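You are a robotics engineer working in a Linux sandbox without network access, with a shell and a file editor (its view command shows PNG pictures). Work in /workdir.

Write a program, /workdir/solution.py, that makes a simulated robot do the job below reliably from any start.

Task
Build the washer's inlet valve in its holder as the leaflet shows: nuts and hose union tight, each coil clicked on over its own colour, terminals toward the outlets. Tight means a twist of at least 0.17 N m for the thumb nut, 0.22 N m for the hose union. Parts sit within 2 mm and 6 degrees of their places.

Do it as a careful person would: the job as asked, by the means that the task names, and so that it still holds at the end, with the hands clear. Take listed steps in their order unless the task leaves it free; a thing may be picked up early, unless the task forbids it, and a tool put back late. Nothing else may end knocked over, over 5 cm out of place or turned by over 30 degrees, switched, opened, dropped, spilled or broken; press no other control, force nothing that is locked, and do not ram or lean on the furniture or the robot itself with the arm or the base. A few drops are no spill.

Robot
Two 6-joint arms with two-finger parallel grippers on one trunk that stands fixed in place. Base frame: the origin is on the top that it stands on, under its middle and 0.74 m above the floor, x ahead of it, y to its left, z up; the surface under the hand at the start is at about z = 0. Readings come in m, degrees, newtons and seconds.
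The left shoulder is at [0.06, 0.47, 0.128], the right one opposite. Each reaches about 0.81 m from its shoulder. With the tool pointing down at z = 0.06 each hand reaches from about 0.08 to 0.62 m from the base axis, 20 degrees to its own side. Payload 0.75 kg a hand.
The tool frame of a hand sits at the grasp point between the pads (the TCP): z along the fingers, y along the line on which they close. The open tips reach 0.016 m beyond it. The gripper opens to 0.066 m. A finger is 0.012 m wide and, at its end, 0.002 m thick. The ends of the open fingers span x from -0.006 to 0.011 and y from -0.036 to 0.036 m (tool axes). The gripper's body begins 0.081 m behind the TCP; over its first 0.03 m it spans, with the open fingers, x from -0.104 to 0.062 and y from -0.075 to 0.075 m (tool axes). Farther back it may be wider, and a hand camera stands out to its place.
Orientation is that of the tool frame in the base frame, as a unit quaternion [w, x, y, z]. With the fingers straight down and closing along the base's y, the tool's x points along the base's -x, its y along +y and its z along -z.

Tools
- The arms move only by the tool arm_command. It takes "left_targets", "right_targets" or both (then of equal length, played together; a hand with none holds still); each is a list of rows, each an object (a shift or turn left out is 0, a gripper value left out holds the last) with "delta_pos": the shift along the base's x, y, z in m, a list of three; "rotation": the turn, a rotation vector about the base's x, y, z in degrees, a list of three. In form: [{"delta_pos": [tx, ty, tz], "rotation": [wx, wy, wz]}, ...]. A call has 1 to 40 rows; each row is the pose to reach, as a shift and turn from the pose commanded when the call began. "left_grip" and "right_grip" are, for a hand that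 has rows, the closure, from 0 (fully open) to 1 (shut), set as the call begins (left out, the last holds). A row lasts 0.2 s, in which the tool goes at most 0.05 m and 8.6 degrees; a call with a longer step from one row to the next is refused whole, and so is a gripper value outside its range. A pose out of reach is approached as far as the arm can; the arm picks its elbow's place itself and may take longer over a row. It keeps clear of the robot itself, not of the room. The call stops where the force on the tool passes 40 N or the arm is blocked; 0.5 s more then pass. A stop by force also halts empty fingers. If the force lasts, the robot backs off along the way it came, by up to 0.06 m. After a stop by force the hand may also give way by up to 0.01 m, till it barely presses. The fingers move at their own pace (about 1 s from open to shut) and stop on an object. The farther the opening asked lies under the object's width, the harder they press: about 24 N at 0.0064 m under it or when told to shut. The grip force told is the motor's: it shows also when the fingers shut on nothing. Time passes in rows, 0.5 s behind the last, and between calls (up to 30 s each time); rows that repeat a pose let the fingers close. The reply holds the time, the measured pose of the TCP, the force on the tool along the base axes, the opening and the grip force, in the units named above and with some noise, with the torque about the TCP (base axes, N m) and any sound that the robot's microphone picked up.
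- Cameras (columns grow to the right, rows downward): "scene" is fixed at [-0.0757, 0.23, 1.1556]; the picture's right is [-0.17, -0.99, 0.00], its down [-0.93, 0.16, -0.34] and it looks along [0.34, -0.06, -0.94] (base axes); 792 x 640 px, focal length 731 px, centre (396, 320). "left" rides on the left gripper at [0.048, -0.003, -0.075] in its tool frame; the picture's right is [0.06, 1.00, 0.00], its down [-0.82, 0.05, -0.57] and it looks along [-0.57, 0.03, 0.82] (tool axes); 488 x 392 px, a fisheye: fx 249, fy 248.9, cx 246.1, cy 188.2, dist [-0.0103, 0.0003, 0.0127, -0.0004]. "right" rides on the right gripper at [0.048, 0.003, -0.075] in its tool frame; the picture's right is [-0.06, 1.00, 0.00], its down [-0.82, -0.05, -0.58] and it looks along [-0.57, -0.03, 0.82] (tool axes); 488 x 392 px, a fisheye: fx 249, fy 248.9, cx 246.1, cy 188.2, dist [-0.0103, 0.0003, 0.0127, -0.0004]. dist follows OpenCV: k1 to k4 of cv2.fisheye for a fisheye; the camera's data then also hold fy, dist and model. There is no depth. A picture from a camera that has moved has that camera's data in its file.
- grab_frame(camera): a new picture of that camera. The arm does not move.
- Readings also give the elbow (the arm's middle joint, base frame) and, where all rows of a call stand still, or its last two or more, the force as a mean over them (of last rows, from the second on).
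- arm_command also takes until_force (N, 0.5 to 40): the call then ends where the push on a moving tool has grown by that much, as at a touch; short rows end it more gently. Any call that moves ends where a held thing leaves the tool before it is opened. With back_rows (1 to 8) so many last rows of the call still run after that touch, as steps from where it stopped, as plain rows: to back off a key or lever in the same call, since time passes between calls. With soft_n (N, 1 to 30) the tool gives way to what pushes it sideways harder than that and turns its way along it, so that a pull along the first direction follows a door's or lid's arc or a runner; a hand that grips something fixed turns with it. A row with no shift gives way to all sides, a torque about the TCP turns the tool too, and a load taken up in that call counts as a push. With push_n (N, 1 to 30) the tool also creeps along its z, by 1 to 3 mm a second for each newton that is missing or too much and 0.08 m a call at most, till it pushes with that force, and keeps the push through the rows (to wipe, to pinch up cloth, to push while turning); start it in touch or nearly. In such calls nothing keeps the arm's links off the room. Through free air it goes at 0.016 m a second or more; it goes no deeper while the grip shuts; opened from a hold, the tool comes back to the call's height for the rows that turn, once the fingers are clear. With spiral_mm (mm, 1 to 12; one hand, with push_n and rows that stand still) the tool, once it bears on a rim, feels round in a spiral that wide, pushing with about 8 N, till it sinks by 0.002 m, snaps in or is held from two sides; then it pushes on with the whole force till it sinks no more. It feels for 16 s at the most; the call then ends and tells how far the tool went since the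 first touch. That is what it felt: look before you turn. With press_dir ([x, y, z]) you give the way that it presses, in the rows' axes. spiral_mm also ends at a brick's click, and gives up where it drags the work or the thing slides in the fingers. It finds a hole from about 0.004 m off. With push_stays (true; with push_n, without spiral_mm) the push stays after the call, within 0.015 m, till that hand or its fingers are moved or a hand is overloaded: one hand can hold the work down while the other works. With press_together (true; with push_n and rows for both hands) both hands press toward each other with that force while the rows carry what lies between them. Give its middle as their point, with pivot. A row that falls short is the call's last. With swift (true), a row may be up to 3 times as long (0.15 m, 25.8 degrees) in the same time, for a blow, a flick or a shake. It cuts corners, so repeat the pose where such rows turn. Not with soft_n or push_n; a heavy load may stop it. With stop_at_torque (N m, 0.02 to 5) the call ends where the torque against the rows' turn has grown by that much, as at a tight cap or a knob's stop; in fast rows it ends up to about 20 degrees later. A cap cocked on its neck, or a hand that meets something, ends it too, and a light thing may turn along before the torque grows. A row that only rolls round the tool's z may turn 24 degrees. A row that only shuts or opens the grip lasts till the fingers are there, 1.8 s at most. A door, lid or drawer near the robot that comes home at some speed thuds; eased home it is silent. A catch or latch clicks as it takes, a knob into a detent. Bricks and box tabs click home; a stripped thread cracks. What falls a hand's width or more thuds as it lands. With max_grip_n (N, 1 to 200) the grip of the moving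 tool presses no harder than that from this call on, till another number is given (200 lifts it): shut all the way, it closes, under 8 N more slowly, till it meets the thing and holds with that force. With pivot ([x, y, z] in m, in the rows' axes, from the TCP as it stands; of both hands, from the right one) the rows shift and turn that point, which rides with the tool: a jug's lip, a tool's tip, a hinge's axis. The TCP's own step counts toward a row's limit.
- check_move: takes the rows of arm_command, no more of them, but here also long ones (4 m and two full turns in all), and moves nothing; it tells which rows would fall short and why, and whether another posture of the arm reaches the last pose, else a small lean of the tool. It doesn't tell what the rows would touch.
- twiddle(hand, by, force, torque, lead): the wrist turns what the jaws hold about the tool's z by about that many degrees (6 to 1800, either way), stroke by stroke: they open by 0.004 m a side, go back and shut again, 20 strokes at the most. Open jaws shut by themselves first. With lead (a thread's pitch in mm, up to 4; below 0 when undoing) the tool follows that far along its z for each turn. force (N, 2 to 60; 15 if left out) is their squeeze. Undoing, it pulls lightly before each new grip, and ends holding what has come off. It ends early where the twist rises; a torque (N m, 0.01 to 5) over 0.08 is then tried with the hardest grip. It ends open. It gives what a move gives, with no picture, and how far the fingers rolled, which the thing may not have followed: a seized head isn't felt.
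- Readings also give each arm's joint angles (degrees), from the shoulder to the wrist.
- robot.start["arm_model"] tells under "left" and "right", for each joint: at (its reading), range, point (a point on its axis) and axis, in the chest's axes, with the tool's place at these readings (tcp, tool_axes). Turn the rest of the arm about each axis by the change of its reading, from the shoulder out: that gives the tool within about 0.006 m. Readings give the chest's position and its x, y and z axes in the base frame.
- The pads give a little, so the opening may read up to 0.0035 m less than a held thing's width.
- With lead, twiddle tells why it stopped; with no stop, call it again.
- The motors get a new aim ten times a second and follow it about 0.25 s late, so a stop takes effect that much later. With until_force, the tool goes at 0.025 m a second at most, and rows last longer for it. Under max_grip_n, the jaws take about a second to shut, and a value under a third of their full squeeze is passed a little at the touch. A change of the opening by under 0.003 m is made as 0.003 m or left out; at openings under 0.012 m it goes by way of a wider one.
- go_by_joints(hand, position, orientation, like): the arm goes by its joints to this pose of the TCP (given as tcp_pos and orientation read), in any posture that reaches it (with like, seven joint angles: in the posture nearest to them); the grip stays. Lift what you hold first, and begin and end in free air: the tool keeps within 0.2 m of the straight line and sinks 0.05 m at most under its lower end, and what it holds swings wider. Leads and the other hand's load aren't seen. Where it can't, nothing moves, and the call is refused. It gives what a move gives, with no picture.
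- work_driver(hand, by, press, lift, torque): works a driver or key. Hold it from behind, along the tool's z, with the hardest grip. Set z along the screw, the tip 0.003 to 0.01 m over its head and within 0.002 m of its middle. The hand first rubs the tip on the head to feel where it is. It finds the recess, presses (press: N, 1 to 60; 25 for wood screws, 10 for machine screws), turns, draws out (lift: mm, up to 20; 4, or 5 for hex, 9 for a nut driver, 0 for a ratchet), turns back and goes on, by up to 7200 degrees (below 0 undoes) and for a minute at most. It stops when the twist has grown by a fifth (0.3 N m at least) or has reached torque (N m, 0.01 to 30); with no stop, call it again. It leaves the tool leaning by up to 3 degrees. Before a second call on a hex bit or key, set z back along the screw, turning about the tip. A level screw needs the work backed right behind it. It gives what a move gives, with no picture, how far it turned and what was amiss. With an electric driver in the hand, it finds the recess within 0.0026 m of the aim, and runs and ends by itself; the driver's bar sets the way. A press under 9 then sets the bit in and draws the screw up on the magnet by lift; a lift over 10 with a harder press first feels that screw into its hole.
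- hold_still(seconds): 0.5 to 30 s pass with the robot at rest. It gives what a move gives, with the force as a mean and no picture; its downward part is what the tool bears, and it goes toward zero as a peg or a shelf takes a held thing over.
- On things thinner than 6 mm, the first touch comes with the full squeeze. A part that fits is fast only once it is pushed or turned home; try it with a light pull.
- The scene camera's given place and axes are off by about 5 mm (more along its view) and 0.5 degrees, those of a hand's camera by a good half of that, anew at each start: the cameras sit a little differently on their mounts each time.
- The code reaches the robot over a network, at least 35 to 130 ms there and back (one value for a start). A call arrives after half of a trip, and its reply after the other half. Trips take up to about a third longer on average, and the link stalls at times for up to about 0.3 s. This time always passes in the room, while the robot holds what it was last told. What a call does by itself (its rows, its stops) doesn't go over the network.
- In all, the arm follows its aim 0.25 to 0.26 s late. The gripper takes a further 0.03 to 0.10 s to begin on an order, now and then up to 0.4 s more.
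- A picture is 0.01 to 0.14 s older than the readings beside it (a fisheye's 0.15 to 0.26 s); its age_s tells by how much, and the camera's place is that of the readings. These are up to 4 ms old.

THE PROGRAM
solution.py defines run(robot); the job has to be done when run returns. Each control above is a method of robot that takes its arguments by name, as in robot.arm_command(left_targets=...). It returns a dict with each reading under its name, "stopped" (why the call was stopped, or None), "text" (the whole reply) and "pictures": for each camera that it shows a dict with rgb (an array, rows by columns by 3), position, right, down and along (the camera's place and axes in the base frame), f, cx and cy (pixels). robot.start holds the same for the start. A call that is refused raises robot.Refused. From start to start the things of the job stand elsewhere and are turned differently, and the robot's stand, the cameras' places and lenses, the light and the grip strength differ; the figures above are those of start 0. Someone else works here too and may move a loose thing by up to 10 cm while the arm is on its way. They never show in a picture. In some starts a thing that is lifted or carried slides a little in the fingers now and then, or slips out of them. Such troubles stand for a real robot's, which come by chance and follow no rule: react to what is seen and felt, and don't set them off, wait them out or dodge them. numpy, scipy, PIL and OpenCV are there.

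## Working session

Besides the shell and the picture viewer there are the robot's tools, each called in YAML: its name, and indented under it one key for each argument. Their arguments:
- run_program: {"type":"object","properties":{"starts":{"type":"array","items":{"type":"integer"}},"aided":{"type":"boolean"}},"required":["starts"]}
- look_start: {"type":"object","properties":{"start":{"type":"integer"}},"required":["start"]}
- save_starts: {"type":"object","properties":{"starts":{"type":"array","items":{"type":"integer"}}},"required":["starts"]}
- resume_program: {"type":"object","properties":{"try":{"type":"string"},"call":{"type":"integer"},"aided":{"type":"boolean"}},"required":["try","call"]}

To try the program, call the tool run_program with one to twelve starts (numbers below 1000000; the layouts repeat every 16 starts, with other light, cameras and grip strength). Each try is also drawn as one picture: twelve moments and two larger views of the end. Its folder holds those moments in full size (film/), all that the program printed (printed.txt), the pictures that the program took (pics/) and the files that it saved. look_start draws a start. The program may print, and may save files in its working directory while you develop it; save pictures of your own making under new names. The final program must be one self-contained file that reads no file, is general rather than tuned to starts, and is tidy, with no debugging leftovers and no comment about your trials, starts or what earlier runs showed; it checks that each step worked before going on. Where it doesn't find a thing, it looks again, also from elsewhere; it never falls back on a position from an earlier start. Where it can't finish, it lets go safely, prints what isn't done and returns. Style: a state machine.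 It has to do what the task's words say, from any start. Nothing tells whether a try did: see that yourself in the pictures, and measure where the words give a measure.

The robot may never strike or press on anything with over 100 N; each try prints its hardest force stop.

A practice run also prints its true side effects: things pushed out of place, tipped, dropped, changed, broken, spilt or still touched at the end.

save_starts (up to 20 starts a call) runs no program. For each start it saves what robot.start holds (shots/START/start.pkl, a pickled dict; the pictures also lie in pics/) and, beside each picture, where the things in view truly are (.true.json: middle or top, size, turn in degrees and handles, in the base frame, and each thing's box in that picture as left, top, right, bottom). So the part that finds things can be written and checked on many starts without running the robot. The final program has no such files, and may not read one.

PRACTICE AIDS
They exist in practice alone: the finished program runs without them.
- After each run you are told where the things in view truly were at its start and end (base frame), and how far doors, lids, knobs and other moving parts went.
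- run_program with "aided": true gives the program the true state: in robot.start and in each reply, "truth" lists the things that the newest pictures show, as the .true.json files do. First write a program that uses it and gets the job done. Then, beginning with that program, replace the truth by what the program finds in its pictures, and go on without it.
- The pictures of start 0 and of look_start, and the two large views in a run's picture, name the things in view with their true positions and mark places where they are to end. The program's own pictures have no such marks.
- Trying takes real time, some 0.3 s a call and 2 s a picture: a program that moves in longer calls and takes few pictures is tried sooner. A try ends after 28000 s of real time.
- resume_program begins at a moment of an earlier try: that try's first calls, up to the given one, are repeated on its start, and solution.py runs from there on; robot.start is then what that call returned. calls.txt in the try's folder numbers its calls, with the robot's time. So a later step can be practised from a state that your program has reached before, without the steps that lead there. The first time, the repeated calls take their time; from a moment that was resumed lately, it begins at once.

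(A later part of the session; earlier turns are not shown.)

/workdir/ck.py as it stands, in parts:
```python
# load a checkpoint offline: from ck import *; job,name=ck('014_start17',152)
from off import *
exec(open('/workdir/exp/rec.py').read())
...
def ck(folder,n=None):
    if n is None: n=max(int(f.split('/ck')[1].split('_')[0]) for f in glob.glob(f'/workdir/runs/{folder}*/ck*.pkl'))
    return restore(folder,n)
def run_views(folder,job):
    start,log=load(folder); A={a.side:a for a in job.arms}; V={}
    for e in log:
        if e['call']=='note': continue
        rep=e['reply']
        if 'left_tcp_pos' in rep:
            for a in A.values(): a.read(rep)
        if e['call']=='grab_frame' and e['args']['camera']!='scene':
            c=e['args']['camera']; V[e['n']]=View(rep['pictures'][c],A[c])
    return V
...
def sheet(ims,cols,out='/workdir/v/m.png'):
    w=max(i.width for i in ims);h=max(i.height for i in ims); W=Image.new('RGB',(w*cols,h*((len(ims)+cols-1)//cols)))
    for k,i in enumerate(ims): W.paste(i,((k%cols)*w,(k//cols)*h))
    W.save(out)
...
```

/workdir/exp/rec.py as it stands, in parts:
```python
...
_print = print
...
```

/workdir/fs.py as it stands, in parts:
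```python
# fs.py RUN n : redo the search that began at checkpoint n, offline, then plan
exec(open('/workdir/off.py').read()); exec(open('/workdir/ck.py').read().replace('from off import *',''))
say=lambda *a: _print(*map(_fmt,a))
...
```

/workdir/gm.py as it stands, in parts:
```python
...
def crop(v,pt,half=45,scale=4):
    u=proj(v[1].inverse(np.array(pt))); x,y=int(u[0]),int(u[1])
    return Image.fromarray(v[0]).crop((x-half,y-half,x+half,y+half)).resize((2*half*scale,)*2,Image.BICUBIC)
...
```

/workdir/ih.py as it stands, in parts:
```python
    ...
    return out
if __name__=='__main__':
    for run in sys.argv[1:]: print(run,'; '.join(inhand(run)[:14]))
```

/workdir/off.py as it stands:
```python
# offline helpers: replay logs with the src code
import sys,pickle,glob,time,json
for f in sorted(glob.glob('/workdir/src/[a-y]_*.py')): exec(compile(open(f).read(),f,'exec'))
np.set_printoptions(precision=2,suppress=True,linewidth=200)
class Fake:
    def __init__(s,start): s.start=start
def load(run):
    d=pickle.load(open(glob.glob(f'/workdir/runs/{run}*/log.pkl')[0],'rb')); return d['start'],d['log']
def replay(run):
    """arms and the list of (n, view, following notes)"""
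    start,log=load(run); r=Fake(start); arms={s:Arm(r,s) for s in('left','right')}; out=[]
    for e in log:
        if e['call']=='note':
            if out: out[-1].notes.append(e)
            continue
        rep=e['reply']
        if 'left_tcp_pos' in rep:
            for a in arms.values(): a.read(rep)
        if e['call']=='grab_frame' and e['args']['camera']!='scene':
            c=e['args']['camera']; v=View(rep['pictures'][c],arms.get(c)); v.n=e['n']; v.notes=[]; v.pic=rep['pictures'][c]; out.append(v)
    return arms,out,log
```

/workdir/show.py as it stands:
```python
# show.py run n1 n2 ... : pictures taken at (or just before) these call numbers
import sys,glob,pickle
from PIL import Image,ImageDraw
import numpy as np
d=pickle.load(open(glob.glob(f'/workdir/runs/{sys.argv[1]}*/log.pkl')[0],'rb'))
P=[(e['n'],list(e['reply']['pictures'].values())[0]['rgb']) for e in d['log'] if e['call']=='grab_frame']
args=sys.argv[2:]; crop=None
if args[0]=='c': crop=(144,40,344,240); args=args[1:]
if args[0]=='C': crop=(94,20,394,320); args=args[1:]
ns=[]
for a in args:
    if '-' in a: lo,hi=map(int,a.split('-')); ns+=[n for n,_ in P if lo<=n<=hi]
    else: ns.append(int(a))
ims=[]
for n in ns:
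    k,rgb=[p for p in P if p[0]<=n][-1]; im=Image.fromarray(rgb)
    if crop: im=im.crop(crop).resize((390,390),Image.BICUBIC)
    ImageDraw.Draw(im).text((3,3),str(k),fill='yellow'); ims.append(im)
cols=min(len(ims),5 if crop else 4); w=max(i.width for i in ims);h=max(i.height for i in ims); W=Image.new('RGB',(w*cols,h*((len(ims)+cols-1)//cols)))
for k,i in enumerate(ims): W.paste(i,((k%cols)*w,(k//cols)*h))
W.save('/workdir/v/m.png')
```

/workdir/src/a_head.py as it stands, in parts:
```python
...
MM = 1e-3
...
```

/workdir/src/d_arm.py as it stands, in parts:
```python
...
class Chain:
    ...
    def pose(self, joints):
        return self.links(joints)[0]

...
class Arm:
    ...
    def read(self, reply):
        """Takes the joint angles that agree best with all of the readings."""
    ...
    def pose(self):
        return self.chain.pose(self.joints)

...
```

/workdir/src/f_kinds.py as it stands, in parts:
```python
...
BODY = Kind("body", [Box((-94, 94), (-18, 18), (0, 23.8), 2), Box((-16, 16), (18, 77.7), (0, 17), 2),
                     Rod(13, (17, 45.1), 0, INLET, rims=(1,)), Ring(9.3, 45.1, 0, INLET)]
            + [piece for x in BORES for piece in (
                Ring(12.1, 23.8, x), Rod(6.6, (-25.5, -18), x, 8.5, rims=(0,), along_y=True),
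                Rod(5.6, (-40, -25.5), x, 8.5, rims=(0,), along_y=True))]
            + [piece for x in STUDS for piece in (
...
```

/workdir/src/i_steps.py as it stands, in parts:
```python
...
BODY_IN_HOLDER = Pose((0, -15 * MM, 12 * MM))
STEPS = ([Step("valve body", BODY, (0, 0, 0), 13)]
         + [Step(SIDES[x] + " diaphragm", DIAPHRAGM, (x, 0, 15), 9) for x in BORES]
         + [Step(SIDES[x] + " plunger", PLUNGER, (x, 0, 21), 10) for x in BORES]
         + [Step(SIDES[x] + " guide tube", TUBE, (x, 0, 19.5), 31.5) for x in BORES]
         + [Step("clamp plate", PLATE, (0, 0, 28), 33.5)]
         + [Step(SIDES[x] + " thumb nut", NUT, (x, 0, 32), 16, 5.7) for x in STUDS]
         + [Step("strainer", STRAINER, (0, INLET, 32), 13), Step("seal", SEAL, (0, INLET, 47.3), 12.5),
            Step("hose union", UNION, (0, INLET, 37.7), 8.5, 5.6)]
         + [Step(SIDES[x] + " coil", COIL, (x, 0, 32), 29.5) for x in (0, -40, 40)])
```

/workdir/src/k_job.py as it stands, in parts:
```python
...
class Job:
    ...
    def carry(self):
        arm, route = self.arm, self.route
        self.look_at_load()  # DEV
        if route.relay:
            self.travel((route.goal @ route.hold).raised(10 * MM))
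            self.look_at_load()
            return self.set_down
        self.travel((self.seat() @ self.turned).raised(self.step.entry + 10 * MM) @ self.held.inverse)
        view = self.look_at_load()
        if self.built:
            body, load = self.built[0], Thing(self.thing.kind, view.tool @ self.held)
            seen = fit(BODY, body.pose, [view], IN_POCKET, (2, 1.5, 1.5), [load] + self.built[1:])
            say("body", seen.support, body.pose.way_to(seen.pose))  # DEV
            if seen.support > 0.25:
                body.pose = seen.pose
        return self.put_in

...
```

```bash
cd /workdir; cat > t.py <<'E'
exec(open('off.py').read()); exec(open('ck.py').read().replace('from off import *',''))
ims=[]
for run,ns in (('032_start39',(325,329,335,349)),('032_start40',(277,284,290,304))):
    start,log=load(run)
    P={e['n']:list(e['reply']['pictures'].values())[0]['rgb'] for e in log if e['call']=='grab_frame'}
    for n in ns:
        im=Image.fromarray(P[n]).crop((164,70,324,230)).resize((480,480),Image.BICUBIC); ImageDraw.Draw(im).text((3,3),str(n),fill='yellow'); ims.append(im)
sheet(ims,4)
E
python3 t.py
```

```text
(no output)
```

View /workdir/v/m.png

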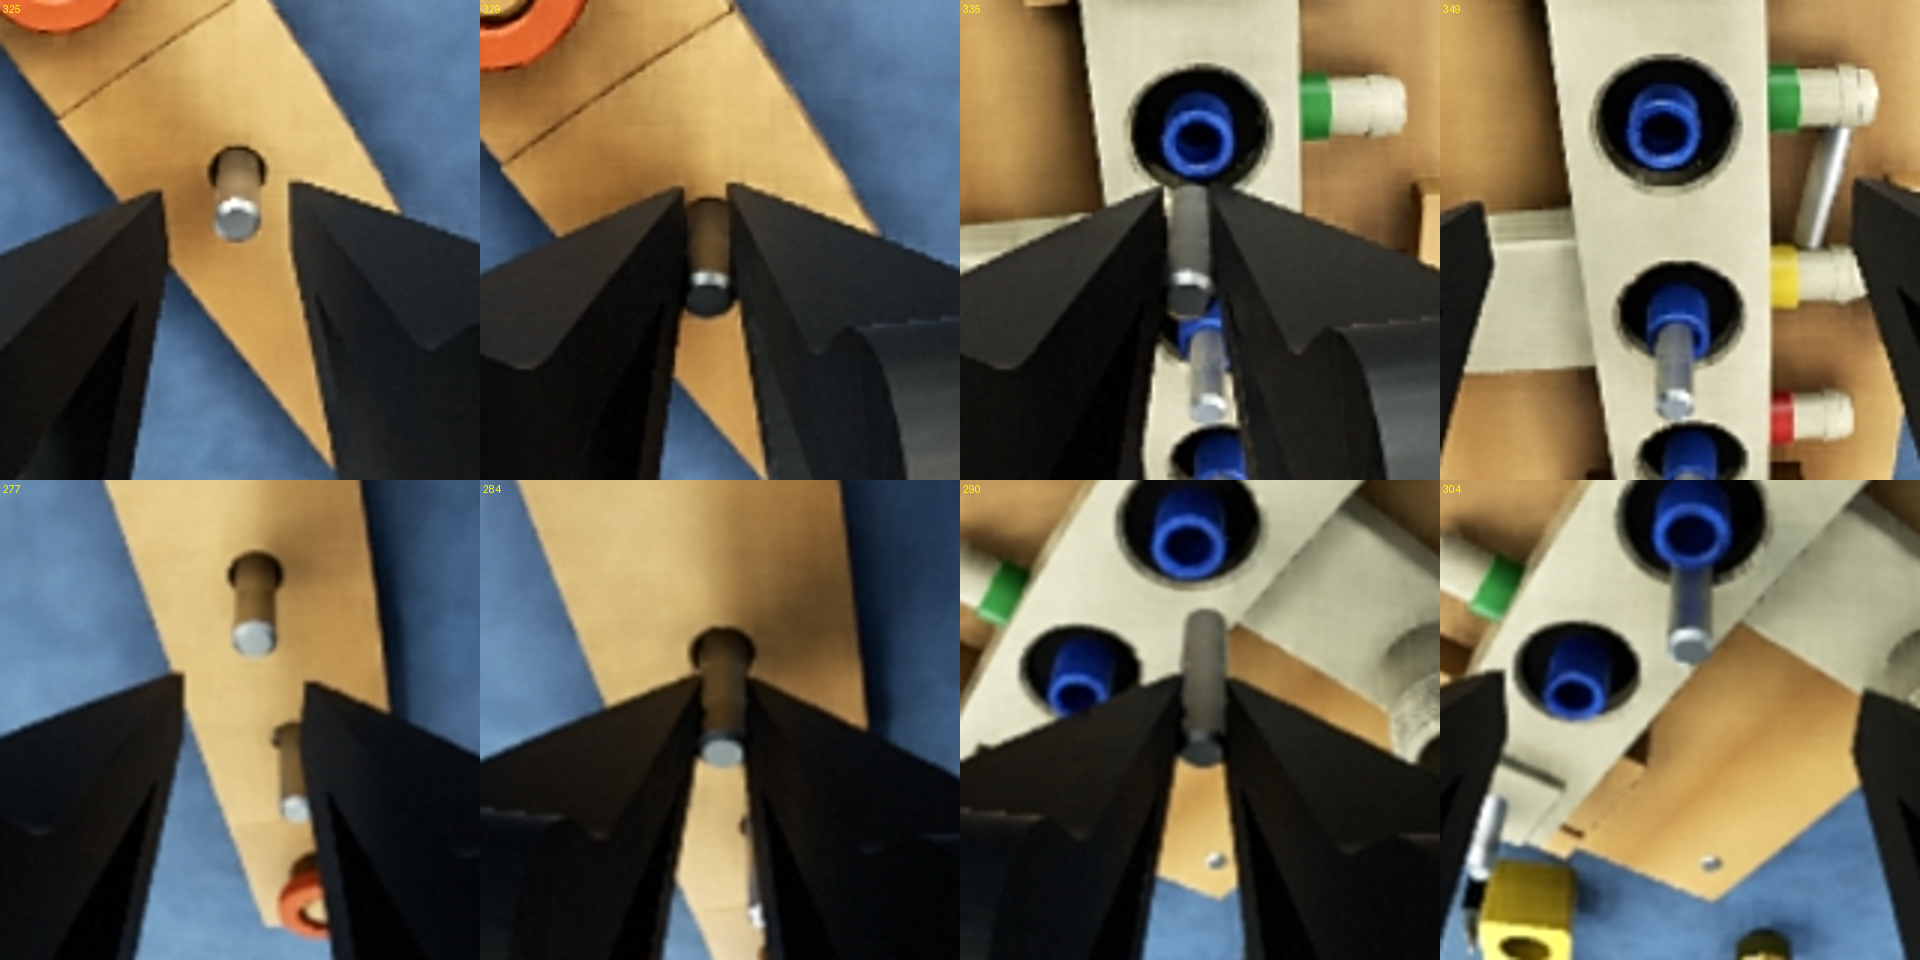

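```bash
cd /workdir; cat > hh.py <<'E'
# hh.py RUN: error of the believed in-hand place (tool axes, mm) at each carry / put_in / later checkpoint, against the truth
exec(open('/workdir/off.py').read()); exec(open('/workdir/ck.py').read().replace('from off import *',''))
NAME={'body':'valve body','strainer':'inlet strainer','seal':'seal ring'}
MID={'body':(0,19.3,24),'thumb nut':(0,0,8),'diaphragm':(0,0,8),'plunger':(0,0,15),'guide tube':(0,0,21),'clamp plate':(0,0,2),'strainer':(0,0,14),'seal':(0,0,2.5),'hose union':(0,0,21),'coil':(0,-4,13)}
def cks(run): return sorted((int(f.split('/ck')[1].split('_')[0]),f.split('/ck')[1].split('_',1)[1][:-4]) for f in glob.glob(f'/workdir/runs/{run}*/ck*.pkl'))
def mid(t,pose=None): return (pose or t.pose)(np.array(MID[t.kind.name])*MM)
def true_near(T,t,p):
    c=[x for x in T if NAME.get(t.kind.name,t.kind.name) in x['name'] and 'block' not in x['name']]
    return min(c,key=lambda x:np.linalg.norm(x['centre']-p)) if c else None
def gauge(run,log):
    n=[n for n,s in cks(run) if s=='choose'][0]; job,_=ck(run,n); T={tuple(t['centre']):t for e in log if e['n']<=n and e['call']!='note' for t in e['reply'].get('truth',[])}.values(); A,B=[],[]
    for t in job.room.things:
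        if t.kind.name in MID and t.kind is not BODY:
            x=true_near(T,t,mid(t))
            if x and np.linalg.norm(x['centre']-mid(t))<.015: A.append(x['centre'][:2]); B.append(mid(t)[:2])
    A,B=np.array(A)@(1,1j),np.array(B)@(1,1j); w=np.vdot(A-A.mean(),B-B.mean()); w/=abs(w)
    return lambda c:(lambda z:np.array([z.real,z.imag,c[2]]))((c[0]+1j*c[1]-A.mean())*w+B.mean())
if __name__=='__main__':
  run=sys.argv[1]; start,log=load(run); G=gauge(run,log); E={e['n']:e for e in log if e['call']!='note'}; C=cks(run)
  for i,(n,s) in enumerate(C):
    if s in('carry','put_in','set_down'):
        job,_=ck(run,n); a=job.arm; out=[]
        for k in ([n-1,n] if s=='carry' else [n]):
            r=E[k]['reply']
            if k<n and 'left_tcp_pos' not in r: r={**E[k-1]['reply'],**r}
            if k<n or 'left_tcp_pos' in r: a.read(r)
            p=mid(job.thing,a.pose@job.held); x=true_near(r.get('truth',[]),job.thing,p)
            out.append(str((a.pose.R.T@(G(x['centre'])-p)*1000).round(1))+(' t%d'%x.get('tilt',0)) if x else '-')
        _print(('\n%d %-12s %s '%(n,job.thing.kind.name,a.side[0]) if s=='carry' else '')+' '.join(out),end=' ')
  _print()
E
for r in 38 39 40; do python3 hh.py 032_start$r | head -22; done
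```

```text
117 body         l [ 0.7  0.4 -0. ] t0 [ 0.7 -0.2  0.2] t0 [0.7 0.1 0.3] t0 
166 diaphragm    l [ 0.5  0.3 -1.1] t0 [ 0.4 -0.2 -0.6] t0 [ 0.3 -0.3 -1. ] t0 
191 diaphragm    l [ 1.3 -0.4 -0.1] t1 [ 0.4 -0.6 -0.4] t1 [ 1.7 -0.6 -6.4] t2 
216 diaphragm    l [ 0.1 -0.2 -1.1] t1 [-0.1  0.5 -0.6] t1 [ 0.8  0.  -0.5] t0 
246 plunger      r [ 1.4 -0.7 -0.4] t1 [ 1.7 -0.7 -1.1] t0 [ 1.8 -0.1 -1. ] t0 
277 plunger      r [-0.   0.2 -1.1] t0 [ 0.2  0.1 -0.8] t0 [ 0.6 -0.2  0.7] t0 
304 plunger      r [-0.2  0.5 -0.1] t1 [-0.5 -0.  -0.2] t0 [-0.6 -0.1  0.1] t0 
330 guide tube   l [ 0.  -0.1 -0.1] t0 [ 0.4 -0.2  0. ] t0 [ 0.1 -0.3 -0.6] t0 
494 guide tube   l [-0.2  0.  -0.1] t0 [ 0.6 -0.4  0. ] t0 [-0.1 -0.1  0.3] t0 
550 guide tube   l [  0.9  -0.5 -13.2] t0 [  1.1   0.5 -13.1] t0 [  1.3  -0.  -13.5] t0 
589 guide tube   l [  1.1   0.4 -13. ] t1 [  1.3  -0.2 -13.4] t1 [  1.    0.4 -13.7] t1 
628 guide tube   l [  0.8  -0.1 -13. ] t0 [  0.8   0.7 -13.8] t0 [  0.2  -0.  -13. ] t0 
679 guide tube   l [  1.2  -0.1 -13. ] t1 [  0.3  -0.  -13.7] t1 [  0.7   0.1 -13.8] t1 
720 guide tube   l [  1.3  -0.1 -13.2] t1 [  0.8  -0.1 -13. ] t0 [  0.9  -0.2 -13.4] t1 
765 guide tube   l [  0.7  -0.2 -13.1] t1 [  0.6  -0.2 -13.1] t1 [  0.6  -0.2 -12.8] t1 
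806 guide tube   l [  0.6   0.5 -13. ] t1 [  0.8   0.2 -13.7] t1 [  0.9  -0.3 -12.9] t1 
852 guide tube   l [  0.4  -0.1 -12.8] t1 [  0.3   0.3 -13.1] t1 [  1.    0.1 -13.2] t1 

117 body         l [ 0.2  0.  -0.1] t0 [ 0.1 -0.2  0. ] t1 [-0.2  0.2 -0.3] t0 
168 diaphragm    l [-0.7  0.1 -0.1] t0 [-0.3 -0.3 -0.3] t0 [-1.1 -0.4 -0.4] t1 
199 diaphragm    l [ 1.3 -0.3 -0. ] t2 [ 1.2 -0.4 -0.8] t2 [ 0.3  0.  -0.7] t2 
227 diaphragm    l [-0.1 -0.2 -0.1] t0 [-0.  -0.5  0.2] t0 [-0.3 -0.6 -0.1] t0 
265 plunger      l [ 0.3 -0.  -0. ] t0 [-0.3 -0.2 -0.4] t0 [-0.3 -0.  -0.1] t0 
302 plunger      l [-0.1  0.9 -1. ] t0 [ 0.2  1.3 -0.8] t1 [-0.2  0.9 -0.7] t1 
330 plunger      r [-4.8 -0.4 -0. ] t0 [-4.7  0.1 -0.1] t0 [-4.4 -0.8  0.3] t0 
358 guide tube   l [ 0.2 -0.4  0.1] t0 [ 0.6 -0.2  0. ] t0 [-0.2 -0.3 -0.2] t0 
390 guide tube   l [-0.3 -0.3 -0. ] t0 [ 0.2 -0.2 -0.4] t0 [-0.4  0.3  0.4] t0 
420 guide tube   l [0.2 0.1 0. ] t0 [-0.3  0.3  0.4] t0 [ 0.1 -0.2 -0.2] t0 
465 clamp plate  r [-0.5 -0.3  0.5] t0 [-0.8 -0.5  0.1] t1 [-0.7 -0.   0.8] t0 
524 thumb nut    r [ 0.3 -0.1 -0. ] t1 [ 0.9 -0.5  0.5] t1 [ 0.8 -0.6 -0.3] t0 
548 thumb nut    l [-0.3 -0.  -0. ] t0 [ 0.5 -0.4 -0.1] t1 [ 0.4 -0.7  0. ] t0 
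654 thumb nut    r [-265.9 -150.9 -115.6] t0 [-271.  -150.3  -95.9] t0 [ -85.8 -158.2  -58.3] t0 
678 thumb nut    r [-175.7   55.8  -44. ] t0 [-176.1   55.4  -32.7] t0 [-154.    44.5   30.7] t0 
791 strainer     l [-0.3 -0.   0.1] t0 [ 0.3 -0.7 -0. ] t0 [ 0.2 -0.1  0.6] t0 
839 seal         r [ 0.3  0.1 -0.6] t0 [-0.8 -0.5 -0.3] t0 [ 0.   0.  -0.3] t0 
1001 seal         l [ 0.2 -0.4 -0.6] t0 [-0.2  0.1 -0.2] t0 

119 body         l [ 0.7  0.2 -0.3] t0 [ 0.8  0.1 -0.2] t1 [ 0.6  0.2 -0.3] t0 
169 diaphragm    l [ 0.5 -0.6 -0. ] t0 [ 0.1 -0.8  0.3] t0 [-0.6 -0.1 -0.3] t0 
196 diaphragm    l [ 1.  -0.6 -0.1] t1 [ 0.  -0.6 -0.4] t1 [ 0.1  0.  -0.2] t1 
221 diaphragm    l [ 0.3  0.6 -0.1] t2 [ 0.4 -0.4 -1. ] t2 [ 0.3  0.1 -0.6] t2 
253 plunger      l [-0.5 -0.5  0. ] t0 [-0.6 -0.4 -0.8] t1 [ 0.3 -0.6 -0.6] t0 
285 plunger      l [-5.4  0.9  1.5] t0 [-4.8  1.2  0.7] t0 [-4.8  1.   1.2] t1 
325 plunger      r [ 0.3  0.3 -0. ] t0 [ 0.2  0.6 -0. ] t0 [-0.2 -0.1 -0.4] t0 
367 guide tube   l [ 0.5 -0.9 -0.1] t0 [ 0.9 -0.1  0.5] t0 [ 0.1 -0.1 -0.5] t0 
398 guide tube   l [ 0.8 -0.1 -0.2] t0 [-0.3  0.2 -0.9] t0 [-0.1  0.1 -0. ] t0 
438 guide tube   l [-0.3  0.3 -0.5] t2 [-0.3 -0.5 -0.4] t2 [-0.7 -0.1  0.2] t1 
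476 guide tube   l [-0.6 -0.1 -0.7] t3 [-0.6  0.2 -1.1] t3 [-0.3  0.1 -0. ] t2 
519 guide tube   l [-5.2 -0.  -3.4] t33 [-4.9  0.1 -3.7] t33 [-5.2 -0.4 -3.4] t34 
565 guide tube   l [-4.6 -0.6 -3.8] t32 [-4.4 -0.2 -3.8] t31 [-4.6  0.4 -4.2] t32 
614 guide tube   l [-4.4  0.5 -3.6] t30 [-4.2  0.3 -3.5] t30 [-4.6  0.  -4.2] t30 
652 guide tube   l [-4.1 -0.7 -4.5] t29 [-3.9  0.3 -3.5] t28 [-4.5  0.3 -3.9] t29 
711 guide tube   l [ 0.1 -0.5 -0.1] t0 [-0.3 -0.1 -0. ] t0 [-0.6 -0.2 -0.2] t0 
759 guide tube   l [ 0.4 -0.4 -0.2] t1 [0.5 0.  0.2] t1 [ 0.3 -0.6  0. ] t1 
```

```bash
cd /workdir; ls runs | tail -22; for r in 028_start32 028_start33 028_start34 028_start35; do echo $r; grep -c SLID runs/$r/say.txt; python3 hh.py $r 2>&1 | tail -24 | cut -c1-110; done
```

```text
026_start32
026_start33
026_start34
026_start35
026_start36
026_start37
027_start32
027_start33
027_start34
027_start35
028_start32
028_start33
028_start34
028_start35
029_start34
030_start34
031_start17
031_start18
032_start38
032_start39
032_start40
032_start41
028_start32
1

117 body         l [ 1.   0.1 -0. ] t0 [-0.1 -0.1 -0.3] t0 [ 0.9 -0.6 -1.6] t3 
207 diaphragm    l [ 0.1  0.4 -1.1] t2 [ 0.  -0.3 -0.8] t1 [ 0.  -0.1 -0.2] t1 
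266 diaphragm    l [-0.2 -0.5 -0.1] t1 [-0.   0.1 -1.2] t1 [-0.4 -1.   0.3] t1 
327 diaphragm    l [-0.2 -0.  -0.1] t0 [-0.2  0.2  0.1] t0 [-0.2  0.2  0.3] t0 
358 plunger      l [-0.4 -0.1  0.1] t0 [-0.4 -0.3 -0.3] t1 [-0.6  0.3 -0.6] t0 
388 plunger      r [-0.8 -0.5  0.2] t0 [-1.  -0.6  0.2] t0 [-0.5 -0.2  0.1] t0 
597 plunger      r [-0.6 -0.6  0.1] t0 [-0.7 -0.5  0.1] t0 [-0.7  0.7 -0.1] t1 
028_start33
1

119 body         l [ 0.6  0.1 -0.1] t0 [ 0.5 -0.  -0.4] t1 [ 0.7 -0.2  0. ] t0 
162 diaphragm    l [-0.  -0.3 -1.1] t1 [ 1.2 -0.4 -0.9] t1 [ 0.1 -0.3 -0.2] t1 
196 diaphragm    l [ 0.8 -0.  -0.1] t0 [ 1.2 -0.2 -0.5] t0 [ 1.2 -0.3  0.2] t0 
225 diaphragm    l [ 0.3 -0.7 -1. ] t0 [ 0.1 -0.7 -0.7] t0 [ 0.2 -0.5 -0.4] t0 
255 plunger      l [-0.4 -1.3  0. ] t1 [-0.7 -0.8  0. ] t1 [-0.3 -1.4  0.3] t1 
298 plunger      l [-0.1 -0.7  0. ] t0 [-0.1 -0.9 -0.1] t1 [ 0.4 -0.8 -0.4] t1 
376 plunger      r [ 0.1  0.5 -0. ] t0 [-0.4  0.2  0.5] t1 [-0.7 -0.  -0.5] t1 
547 plunger      l [ 0.4 -0.6 -2.9] t1 [ 0.8 -0.8 -2.8] t1 [ 1.6 -1.  -3. ] t1 
589 guide tube   l [ 0.3 -0.1 -0. ] t0 [ 0.1 -0.4 -0.3] t0 [-0.  -0.4 -1. ] t0 
629 guide tube   l [ 0.2 -0.6 -0. ] t0 [-0.1 -0.2  0.2] t0 [ 0.5 -0.3  0.3] t0 
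668 guide tube   l [ 0.4  0.1 -0. ] t0 [-0.1 -0.7 -0.6] t0 [ 0.3 -0.6 -0.1] t0 
711 clamp plate  r [-1.3  0.   0.8] t0 [-0.7  0.  -0. ] t1 [-0.4 -0.2  0.7] t0 
752 clamp plate  r [-0.9 -0.1  0.4] t0 [-0.7 -0.5  0.4] t0 [-0.7 -0.5  0.2] t1 
799 thumb nut    r - - - 
823 thumb nut    l - - 
849 thumb nut    l - - [-0.8 -1.  -2.5] t180 
028_start34
0

119 body         l [ 0.2 -0.8 -0.1] t0 [ 0.1  0.  -0.6] t0 [ 0.1 -0.4  0.5] t0 
169 diaphragm    l [ 0.5 -0.4 -0. ] t0 [ 0.9 -0.4 -0.2] t0 [ 0.1 -0.2 -0.7] t0 
198 diaphragm    l [ 0.9 -1.   0. ] t0 [ 0.9 -0.3 -0.2] t0 [ 0.2 -0.4  0.1] t0 
224 diaphragm    l [ 0.8 -0.3  0.1] t0 [ 0.9 -0.1 -0.5] t0 [ 0.  -0.9  0.3] t0 
264 plunger      l [-0.  0.  0.] t0 [-0.7  0.2  0.5] t1 [-0.5 -0.9 -0.6] t0 
364 plunger      r [ 0.1 -0.8 -0.1] t0 [ 0.1 -0.8 -0.5] t0 [-0.4  0.3 -0.5] t0 
519 plunger      l [ 1.5  0.3 -3. ] t0 [ 1.5 -1.  -3.3] t0 [ 1.7 -0.7 -3.1] t1 
561 plunger      r [ 0.1 -0.6  0.2] t0 [ 0.1 -0.7  0.3] t0 [-0.3  0.1 -0.2] t1 
632 guide tube   l [-0.1  0.4 -0.1] t0 [-0.2 -0.2 -0.4] t0 [ 0.1 -0.6  0. ] t0 
670 guide tube   l [-0.   0.1 -0.1] t0 [ 0.4 -0.8 -0.4] t0 [ 0.   0.1 -0.1] t0 
704 guide tube   l [ 0.5 -0.6 -0.1] t0 [ 0.4 -0.4 -0.5] t0 [-0.6 -0.2  0. ] t0 
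725 guide tube   l [ 1.1 -0.6  0.3] t2 [ 0.4 -0.2 -0.1] t2 [ 1.   0.1 -0.2] t3 
759 clamp plate  r [-1.  -0.5  1. ] t0 [-0.7 -0.4  1.3] t1 [-0.4 -0.8  0.6] t0 
814 clamp plate  r [-0.  -0.1  1. ] t0 [-0.2 -0.4  0.9] t0 [-0.7  0.1  0.4] t1 
829 clamp plate  r [-1.2 -0.3  1.2] t1 [-1.  -0.   0.9] t1 [-1.  -0.9  1. ] t1 
885 thumb nut    l [ 0.9 -0.4 -0.2] t0 [ 0.8 -0.   0.6] t1 [ 0.3 -0.1  0. ] t1 
917 thumb nut    l [ 0.5 -0.4 -0.1] t0 [ 0.7 -0.7  0.3] t1 [ 0.2 -0.3  0.8] t1 
028_start35
0

227 body         l [ 0.1  0.1 -0.4] t0 [ 0.4 -0.4 -1. ] t1 [ 0.5 -0.4 -0.4] t0 
```

```bash
cd /workdir; grep -v "cand\|found" runs/032_start39/say.txt | cut -c1-150 | awk -F/ '$1>=479' | grep -v "regrip" | head -120
```

```text
479/782 down [0.5 1.8 32.3 | 0.8 0.1 0.2] [-2.4, -8.0, 5.1]
486/790 hover 6 [0.3 0.1 37.3 | -0.1 -0.2 0.2]
487/792 dip [0.4 -0.7 32.9 | -0.8 0.0 0.3] [-1.4, -2.9, -0.9]
494/804 down [1.0 0.2 0.8 | 0.2 -0.1 0.0] [-1.2, -3.2, 5.8]
500/811 placed 0.67 [0.1 -0.7 5.4 | -0.4 0.5 0.1]
513/841 placed 0.48 [0.8 -0.0 0.3 | 0.7 -1.9 0.0]
513/841 == left thumb nut right 2.38 relay r 0.61 0.48 lean 15.01 15.00 tilt 0.005823 2.259e-06
517/856 look thumb nut [454.   -1.    0.1] y45.0 s0.74 [-0.2 0.2 -0.0 | 0.0 -0.0 0.0] 0.47
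523/862 gripped 2 0.0206 31.90 0.73 [-0.3 0.3 0.4 | -0.2 -0.0 0.4] [-0.3 -0.0 0.3 | 0.0 -1.0 0.0]
526/866 in hand 0.75 0.0206 [-0.3 -0.0 0.5 | 0.0 -0.2 -0.0]
529/872 in hand 0.75 0.0206 [-0.2 -0.0 0.3 | 0.0 -0.4 -0.0]
534/880 down [1.6 1.6 0.1 | 0.4 -0.5 0.0] [0.3, 0.1, 7.2]
539/887 relayed thumb nut [151.6  -0.6  -0. ] y60.1 s0.77 [1.6 1.4 -0.0 | 0.0 -0.0 -0.0]
539/887 == left thumb nut left 1.73  r 0.48 0.35 lean 0.00239 0.08143 tilt 0.00239 0.08143
543/900 look thumb nut [151.9  -0.5  -0. ] y-44.9 s0.65 [0.3 0.1 0.0 | -0.0 -0.0 -0.0] 0.43
547/904 gripped 0 0.0207 31.80 0.67 [-1.1 0.4 0.9 | 0.0 -0.0 -0.0] [-0.4 0.0 0.4 | 0.0 -0.8 -0.0]
550/907 in hand 0.67 0.0207 [-0.4 0.0 0.5 | 0.0 -0.5 -0.0]
553/912 in hand 0.63 0.0207 [-0.9 0.1 1.7 | 0.0 -0.4 0.0]
553/912 body 0.54 [0.5 0.2 -0.0 | -0.0 0.0 0.1]
556/916 hover 2 [0.1 -0.7 19.8 | -0.4 -0.1 0.0]
557/918 dip [-0.3 0.4 13.7 | 0.5 0.4 0.1] [-2.1, 3.4, -1.5]
561/924 down [0.3 -1.3 -0.1 | 0.1 0.1 -0.2] [-2.2, 4.9, 9.0]
571/938 stroke False -319.62 [-0.5  -0.78  8.86] 0.0207 [-0.04, -0.17, -0.01]
579/954 stroke False -319.28 [ 0.03 -0.23  6.89] 0.0202 [0.21, -0.01, 0.01]
586/969 stroke False -319.20 [-0.57  0.21  5.22] 0.0207 [-0.04, -0.16, 0.09]
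594/986 stroke False -319.97 [-0.19 -0.11  4.3 ] 0.0207 [-0.05, -0.21, -0.01]
600/999 stroke False -319.70 [-0.55  0.35  3.61] 0.0204 [-0.06, -0.22, 0.07]
608/1015 stroke False -319.77 [-0.22  0.12  3.18] 0.0207 [-0.04, -0.2, 0.03]
614/1029 stroke True -261.43 [0.22 0.16 2.54] 0.0202 [-0.02, 0.08, -0.23]
622/1040 tighten 1 -2.58 [-0.5  -0.51  2.19] 0.0206 [0.05, 0.14, -0.13] stopped in row 3 (left hand): the torque grew by the amount asked; the command
628/1048 tighten 2 22.92 [0.33 0.92 2.03] 0.0206 [0.09, 0.14, -0.07] stopped in row 7 (left hand): the torque grew by the amount asked; the commanded 
634/1055 placed 0.76 [-0.6 0.1 0.3 | 0.7 1.6 0.0]
634/1055 == right thumb nut right 2.78 relay r 0.59 0.48 lean 15.00 15.00 tilt 0.009301 0
638/1072 look thumb nut [476.9 -55.8   0.1] y165.0 s0.70 [-0.2 -0.7 -0.0 | 0.0 -0.0 0.0] 0.44
653/1089 gripped 11 0.0206 32.10 0.59 [-2.1 0.2 2.3 | -0.1 0.2 0.3] [-0.7 -0.0 1.2 | -0.0 -1.0 -0.0]
656/1092 in hand 0.72 0.0206 [0.1 0.0 -0.6 | 0.0 -0.4 0.0]
659/1099 in hand 0.70 0.0206 [-0.2 -0.0 0.4 | -0.0 0.1 -0.0]
661/1102 down [0.8 0.1 -0.7 | 0.2 -0.2 -0.1] [-0.5, 1.9, 0.1]
666/1109 relayed thumb nut [151.1  -1.6   0. ] y120.2 s0.83 [1.1 0.4 0.0 | 0.0 0.0 -0.0]
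666/1109 == right thumb nut right 1.69  r 0.48 0.51 lean 0.003856 0.08265 tilt 0.003856 0.08265
669/1117 look thumb nut [151.2  -0.9   0. ] y45.2 s0.75 [0.1 0.7 0.0 | 0.0 -0.0 -0.0] 0.44
677/1126 gripped 4 0.0207 32.50 0.71 [-0.5 0.2 0.3 | 0.2 -0.1 -0.5] [-0.2 -0.0 -0.1 | -0.0 -1.0 -0.0]
680/1129 in hand 0.77 0.0207 [-0.1 -0.0 -0.1 | -0.0 -0.4 -0.0]
683/1134 in hand 0.68 0.0207 [-0.2 -0.0 0.3 | -0.0 -0.4 -0.0]
683/1134 body 0.63 [-0.5 -0.0 -0.0 | 0.0 0.0 -0.2]
689/1141 hover 5 [0.1 0.2 18.8 | 0.2 -0.0 -0.2]
690/1143 dip [-0.2 -0.4 12.3 | -0.6 0.3 -0.2] [-1.6, -6.2, -1.8]
693/1148 down [0.8 0.7 0.3 | 0.0 -0.0 -0.1] [-0.1, 0.8, 6.0]
704/1163 stroke False 319.48 [0.4  0.22 8.2 ] 0.0209 [0.12, 0.12, -0.01]
710/1177 stroke False 319.49 [ 0.19 -0.35  5.6 ] 0.0204 [0.03, 0.05, 0.02]
722/1198 stroke False 319.72 [ 0.16 -0.99  4.8 ] 0.0207 [0.16, 0.02, 0.02]
730/1216 stroke False 319.51 [-0.03 -0.18  5.1 ] 0.0207 [0.09, -0.08, 0.03]
738/1235 stroke False 319.51 [0.19 0.1  4.51] 0.0202 [0.0, -0.01, 0.05]
748/1253 stroke False 319.50 [0.25 0.38 3.4 ] 0.0207 [0.14, 0.06, 0.03]
754/1267 stroke True 260.38 [0.08 0.12 1.26] 0.0202 [0.11, -0.1, -0.19]
764/1280 tighten 1 0.01095 [ 1.01 -0.09  2.18] 0.0206 [0.07, 0.01, -0.04] stopped in row 3 (right hand): the torque grew by the amount asked; the comm
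770/1287 tighten 2 1.30 [ 0.74 -0.33  2.24] 0.0207 [-0.12, 0.03, -0.19] stopped in row 3 (right hand): the torque grew by the amount asked; the comman
776/1294 placed 0.64 [0.1 -0.9 -1.5 | -0.5 0.7 -0.0]
776/1294 == strainer left 1.85  r 0.13 0.45 lean 15.00 15.07 tilt 0.005578 0.08451
781/1311 look strainer [111.2 354.3   0.2] y-60.0 s0.53 [0.6 -0.2 -0.0 | 0.0 0.0 0.0] 0.41
790/1321 gripped 5 0.0107 31.60 0.54 [0.1 0.3 -0.1 | 0.1 0.2 0.4] [-0.2 0.0 0.2 | -0.0 -0.2 -0.0]
793/1324 in hand 0.62 0.0107 [-0.6 0.0 1.2 | 0.0 -0.2 0.0]
796/1330 in hand 0.70 0.0109 [-0.6 -0.0 1.0 | -0.0 -0.4 -0.0]
796/1330 body 0.74 [-0.1 -0.5 0.0 | -0.0 -0.0 0.6]
800/1335 hover 3 [0.5 0.1 14.2 | 0.2 -0.5 1.5]
802/1338 dip [-0.1 0.6 9.3 | 0.8 -0.1 1.9] [1.6, -1.6, 0.2]
806/1344 down [0.1 0.6 0.1 | 0.3 -0.2 0.5] [-2.5, 3.2, 2.3]
812/1351 placed 0.73 [-0.2 0.5 -0.1 | 0.9 0.4 0.0]
812/1351 == seal right 2.61 relay r 0.31 0.48 lean 0.0009511 0 tilt 0.0009511 0
816/1363 look seal [ 166.2 -176.1   21.9] y60.0 s0.25 [-0.1 1.3 -0.0 | -0.0 0.0 -0.0] 0.22
816/1363 !! seal: it is no longer where it was
831/1390 == seal right 1.98 relay r 0.31 0.49 lean 0.001849 0 tilt 0.001849 0
834/1399 look seal [ 165.3 -174.3   21.9] y75.0 s0.71 [0.1 -0.1 -0.0 | -0.0 0.0 0.0] 0.64
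838/1403 gripped 0 0.0231 9.90 0.67 [0.1 0.2 0.3 | 0.2 0.1 0.3] [-0.1 0.0 -0.0 | 0.0 -1.0 -0.0]
841/1406 in hand 0.64 0.0231 [-0.0 -0.0 0.0 | -0.0 0.2 0.0]
844/1411 in hand 0.75 0.0231 [-0.2 0.0 0.4 | -0.0 -0.4 -0.0]
849/1420 down [0.5 -0.6 -0.3 | -0.0 -0.1 0.7] [-0.4, 1.3, 6.8]
854/1427 relayed seal [137.6   9.2  -0. ] y90.6 s0.79 [-0.4 -0.8 -0.0 | -0.0 -0.0 0.0]
854/1427 == seal left 1.73  r 0.47 0.45 lean 0.0009121 0.08398 tilt 0.0009121 0.08398
858/1440 look seal [138.    9.6  -0.1] y-44.4 s0.75 [0.5 0.4 -0.0 | 0.0 -0.0 0.0] 0.78
863/1445 !! seal: the fingers did not get it
878/1475 == seal left 1.73  r 0.47 0.45 lean 0.001913 0.08398 tilt 0.001913 0.08398
881/1482 look seal [138.6   9.4  -0.1] y-45.0 s0.81 [0.2 0.1 -0.0 | 0.0 -0.0 -0.0] 0.80
886/1488 !! seal: the fingers did not get it
901/1517 == seal left 1.73  r 0.47 0.45 lean 0.002931 0.08398 tilt 0.002931 0.08398
904/1526 look seal [139.2   8.9  -0.1] y-45.0 s0.77 [0.5 0.1 -0.0 | 0.0 -0.0 0.0] 0.77
908/1530 !! seal: the fingers did not get it
923/1559 == seal left 1.74  r 0.47 0.45 lean 0.002068 0.08398 tilt 0.002068 0.08398
926/1567 look seal [138.8   8.9  -0.1] y-45.0 s0.75 [0.2 0.1 -0.0 | 0.0 -0.0 0.0] 0.78
931/1572 !! seal: the fingers did not get it
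946/1602 == seal left 1.73  r 0.47 0.45 lean 0.001764 0.08398 tilt 0.001764 0.08398
949/1610 look seal [138.3   9.2  -0.1] y-45.0 s0.76 [0.0 0.4 -0.1 | 0.0 0.0 0.0] 0.82
954/1615 !! seal: the fingers did not get it
969/1644 == seal left 1.73  r 0.47 0.45 lean 0.001868 0.08398 tilt 0.001868 0.08398
972/1654 look seal [138.    8.   -0.1] y-90.0 s0.79 [0.5 0.1 -0.0 | 0.0 -0.0 0.0] 0.80
976/1658 !! seal: the fingers did not get it
991/1686 == seal left 1.73  r 0.47 0.45 lean 0.002733 0.08398 tilt 0.002733 0.08398
994/1696 look seal [137.4   6.9  -0.1] y-90.0 s0.78 [0.2 0.0 -0.0 | 0.0 -0.0 0.0] 0.76
1000/1702 gripped 2 0.0207 2.70 0.59 [-1.1 0.2 -0.4 | -0.3 -0.3 0.0] [-0.4 -0.1 0.9 | -0.0 -0.5 0.0]
1003/1705 in hand 0.57 0.0207 [0.2 -0.0 -0.6 | -0.0 -0.6 0.0]
1006/1710 !! seal: it slipped out of the fingers
1128/1928 == seal left 5.94  r 0.49 0.45 lean 0.001325 0.08398 tilt 0.001325 0.08398
1132/1956 look seal [521.  316.5  22. ] y-105.0 s0.08 [-1.7 -0.3 0.0 | -0.0 0.0 -0.0] 0.08525
1132/1956 !! seal: it is no longer where it was
1147/1981 == seal left 14.67 relay r 0.53 0.35 lean 15.00 15.00 tilt 0.0007623 0
1149/2004 !! seal: the left arm was stopped: stopped in row 7 (left hand): the force on the tool passed its limit at 40 N (the readings are from after
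1152/2008 !! Not done: seal, hose union, middle coil, left coil, right coil
```

```bash
cd /workdir; cat > t.py <<'E'
exec(open('off.py').read())
for run,s,ns in (('032_start39','left',[861,862,884,885,906,907,929,930,952,953,974,975,998,999,1001,1002,1004,1005]),('032_start39','right',[836,837,839,840,842,843,848,849,850])):
  start,log=load(run)
  for e in log:
    if e['n'] in ns:
        r=e['reply']; print(e['n'],e['call'][:4],e['args'].get(s+'_grip') and round(66*(1-e['args'][s+'_grip']),1),r[s+'_opening'],r[s+'_grasp_force'],end=' | ')
  print()
E
python3 t.py; grep -h -A14 "== seal" runs/030*/say.txt runs/025*/say.txt 2>/dev/null| cut -c1-140 | grep -v "cand\|body"; python3 show.py 032_start39 c 816 834 838 844 858 863 1000 1006 1009-1012 1132
```

```text
861 arm_ 21.3 0.0202 3.5 | 862 hold None 0.0202 2.9 | 884 arm_ 21.3 0.0214 1.4 | 885 hold None 0.0214 1.5 | 906 arm_ 21.3 0.0214 1.3 | 907 hold None 0.0214 1.6 | 929 arm_ 21.3 0.0214 1.6 | 930 hold None 0.0214 1.6 | 952 arm_ 21.3 0.0201 3.9 | 953 hold None 0.0201 3.4 | 974 arm_ 21.3 0.0216 2.0 | 975 hold None 0.0216 2.0 | 998 arm_ 21.3 0.0207 2.7 | 999 hold None 0.0207 2.7 | 1001 arm_ None 0.0207 2.6 | 1002 hold None 0.0207 2.7 | 1004 arm_ None 0.0207 2.5 | 1005 hold None 0.0207 2.5 | 
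836 arm_ 21.3 0.0231 8.9 | 837 hold None 0.0231 9.9 | 839 arm_ None 0.0231 9.1 | 840 hold None 0.0231 9.6 | 842 arm_ None 0.0231 9.6 | 843 hold None 0.0231 9.1 | 848 arm_ None 0.0231 9.2 | 849 arm_ None 0.0231 9.4 | 850 arm_ None 0.0231 9.5 | 
1208/2162 == seal right 1.97 relay r 0.28 0.48 lean [ 0. -0.]
1212/2174 look seal [ 209.2 -238.5   21.9] y60.0 s0.32 [-0.6 0.2 -0.0 | -0.0 0.0 -0.0]
1212/2174 !! seal: it is no longer where it was
1227/2204 == seal right 1.96 relay r 0.27 0.48 lean [ 0. -0.]
1230/2212 look seal [ 208.4 -238.4   21.8] y60.0 s0.58 [-0.3 0.4 -0.0 | 0.0 0.0 0.0]
1234/2217 gripped 0 0.0231 9.50 0.63 [0.6 0.3 0.2 | -0.1 0.0 0.2] [-0.3 -0.0 0.3 | -0.0 -1.7 -0.0]
1237/2220 in hand 0.67 0.0231 [-0.1 -0.1 0.2 | -0.0 0.1 -0.0]
1240/2226 in hand 0.78 0.0231 [-0.3 -0.0 0.6 | -0.0 -0.5 -0.0]
1245/2235 down [0.7 3.2 -0.7 | 0.6 -0.1 0.1] [0.4, 0.4, 8.0]
1250/2243 relayed seal [175.    1.3  -0. ] y89.6 s0.85 [1.0 3.3 -0.0 | 0.0 -0.0 -0.0]
1250/2243 == seal left 1.71  r 0.48 0.49 lean [ 0. -0.]
1254/2256 look seal [175.2   1.1  -0. ] y-90.4 s0.80 [0.1 -0.1 -0.0 | -0.0 -0.0 -0.0]
1262/2266 gripped 4 0.0205 3.20 0.68 [-0.3 0.1 -0.3 | -0.0 -0.1 -0.1] [-0.5 0.1 0.8 | 0.0 -1.2 0.0]
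1265/2269 in hand 0.67 0.0205 [-0.4 0.1 0.9 | -0.0 0.0 -0.0]
1268/2275 in hand 0.65 0.0205 [-0.2 0.1 0.5 | 0.0 0.2 -0.0]
1271/2279 hover 2 [0.1 -0.7 16.2 | -0.4 -0.1 0.1]
1273/2283 dip [-1.3 1.3 4.4 | 0.7 0.7 0.2] [0.7, -1.2, -0.2]
1277/2290 down [0.6 -1.0 -0.1 | -0.4 -0.0 0.1] [1.0, -2.2, 8.6]
1283/2296 placed 0.72 [-0.1 0.3 2.4 | -3.1 -1.7 0.0]
1283/2296 == hose union right 0.39 relay r 0.47 0.48 lean [ 0. -0.]
1287/2307 look hose union [ 432.7 -188.2   -0.1] y45.0 s0.56 [-0.1 0.0 0.1 | -0.0 0.0 0.0]
1292/2314 gripped 1 0.0348 26.90 0.41 [0.1 0.2 -0.2 | 0.1 -0.1 -0.0] [0.4 0.0 -0.9 | 0.0 -0.2 0.0]
1295/2317 in hand 0.54 0.0348 [-0.0 -0.0 -0.0 | 0.0 -0.0 0.0]
1298/2324 in hand 0.62 0.0348 [0.0 0.0 -0.2 | 0.0 -0.3 0.0]
```

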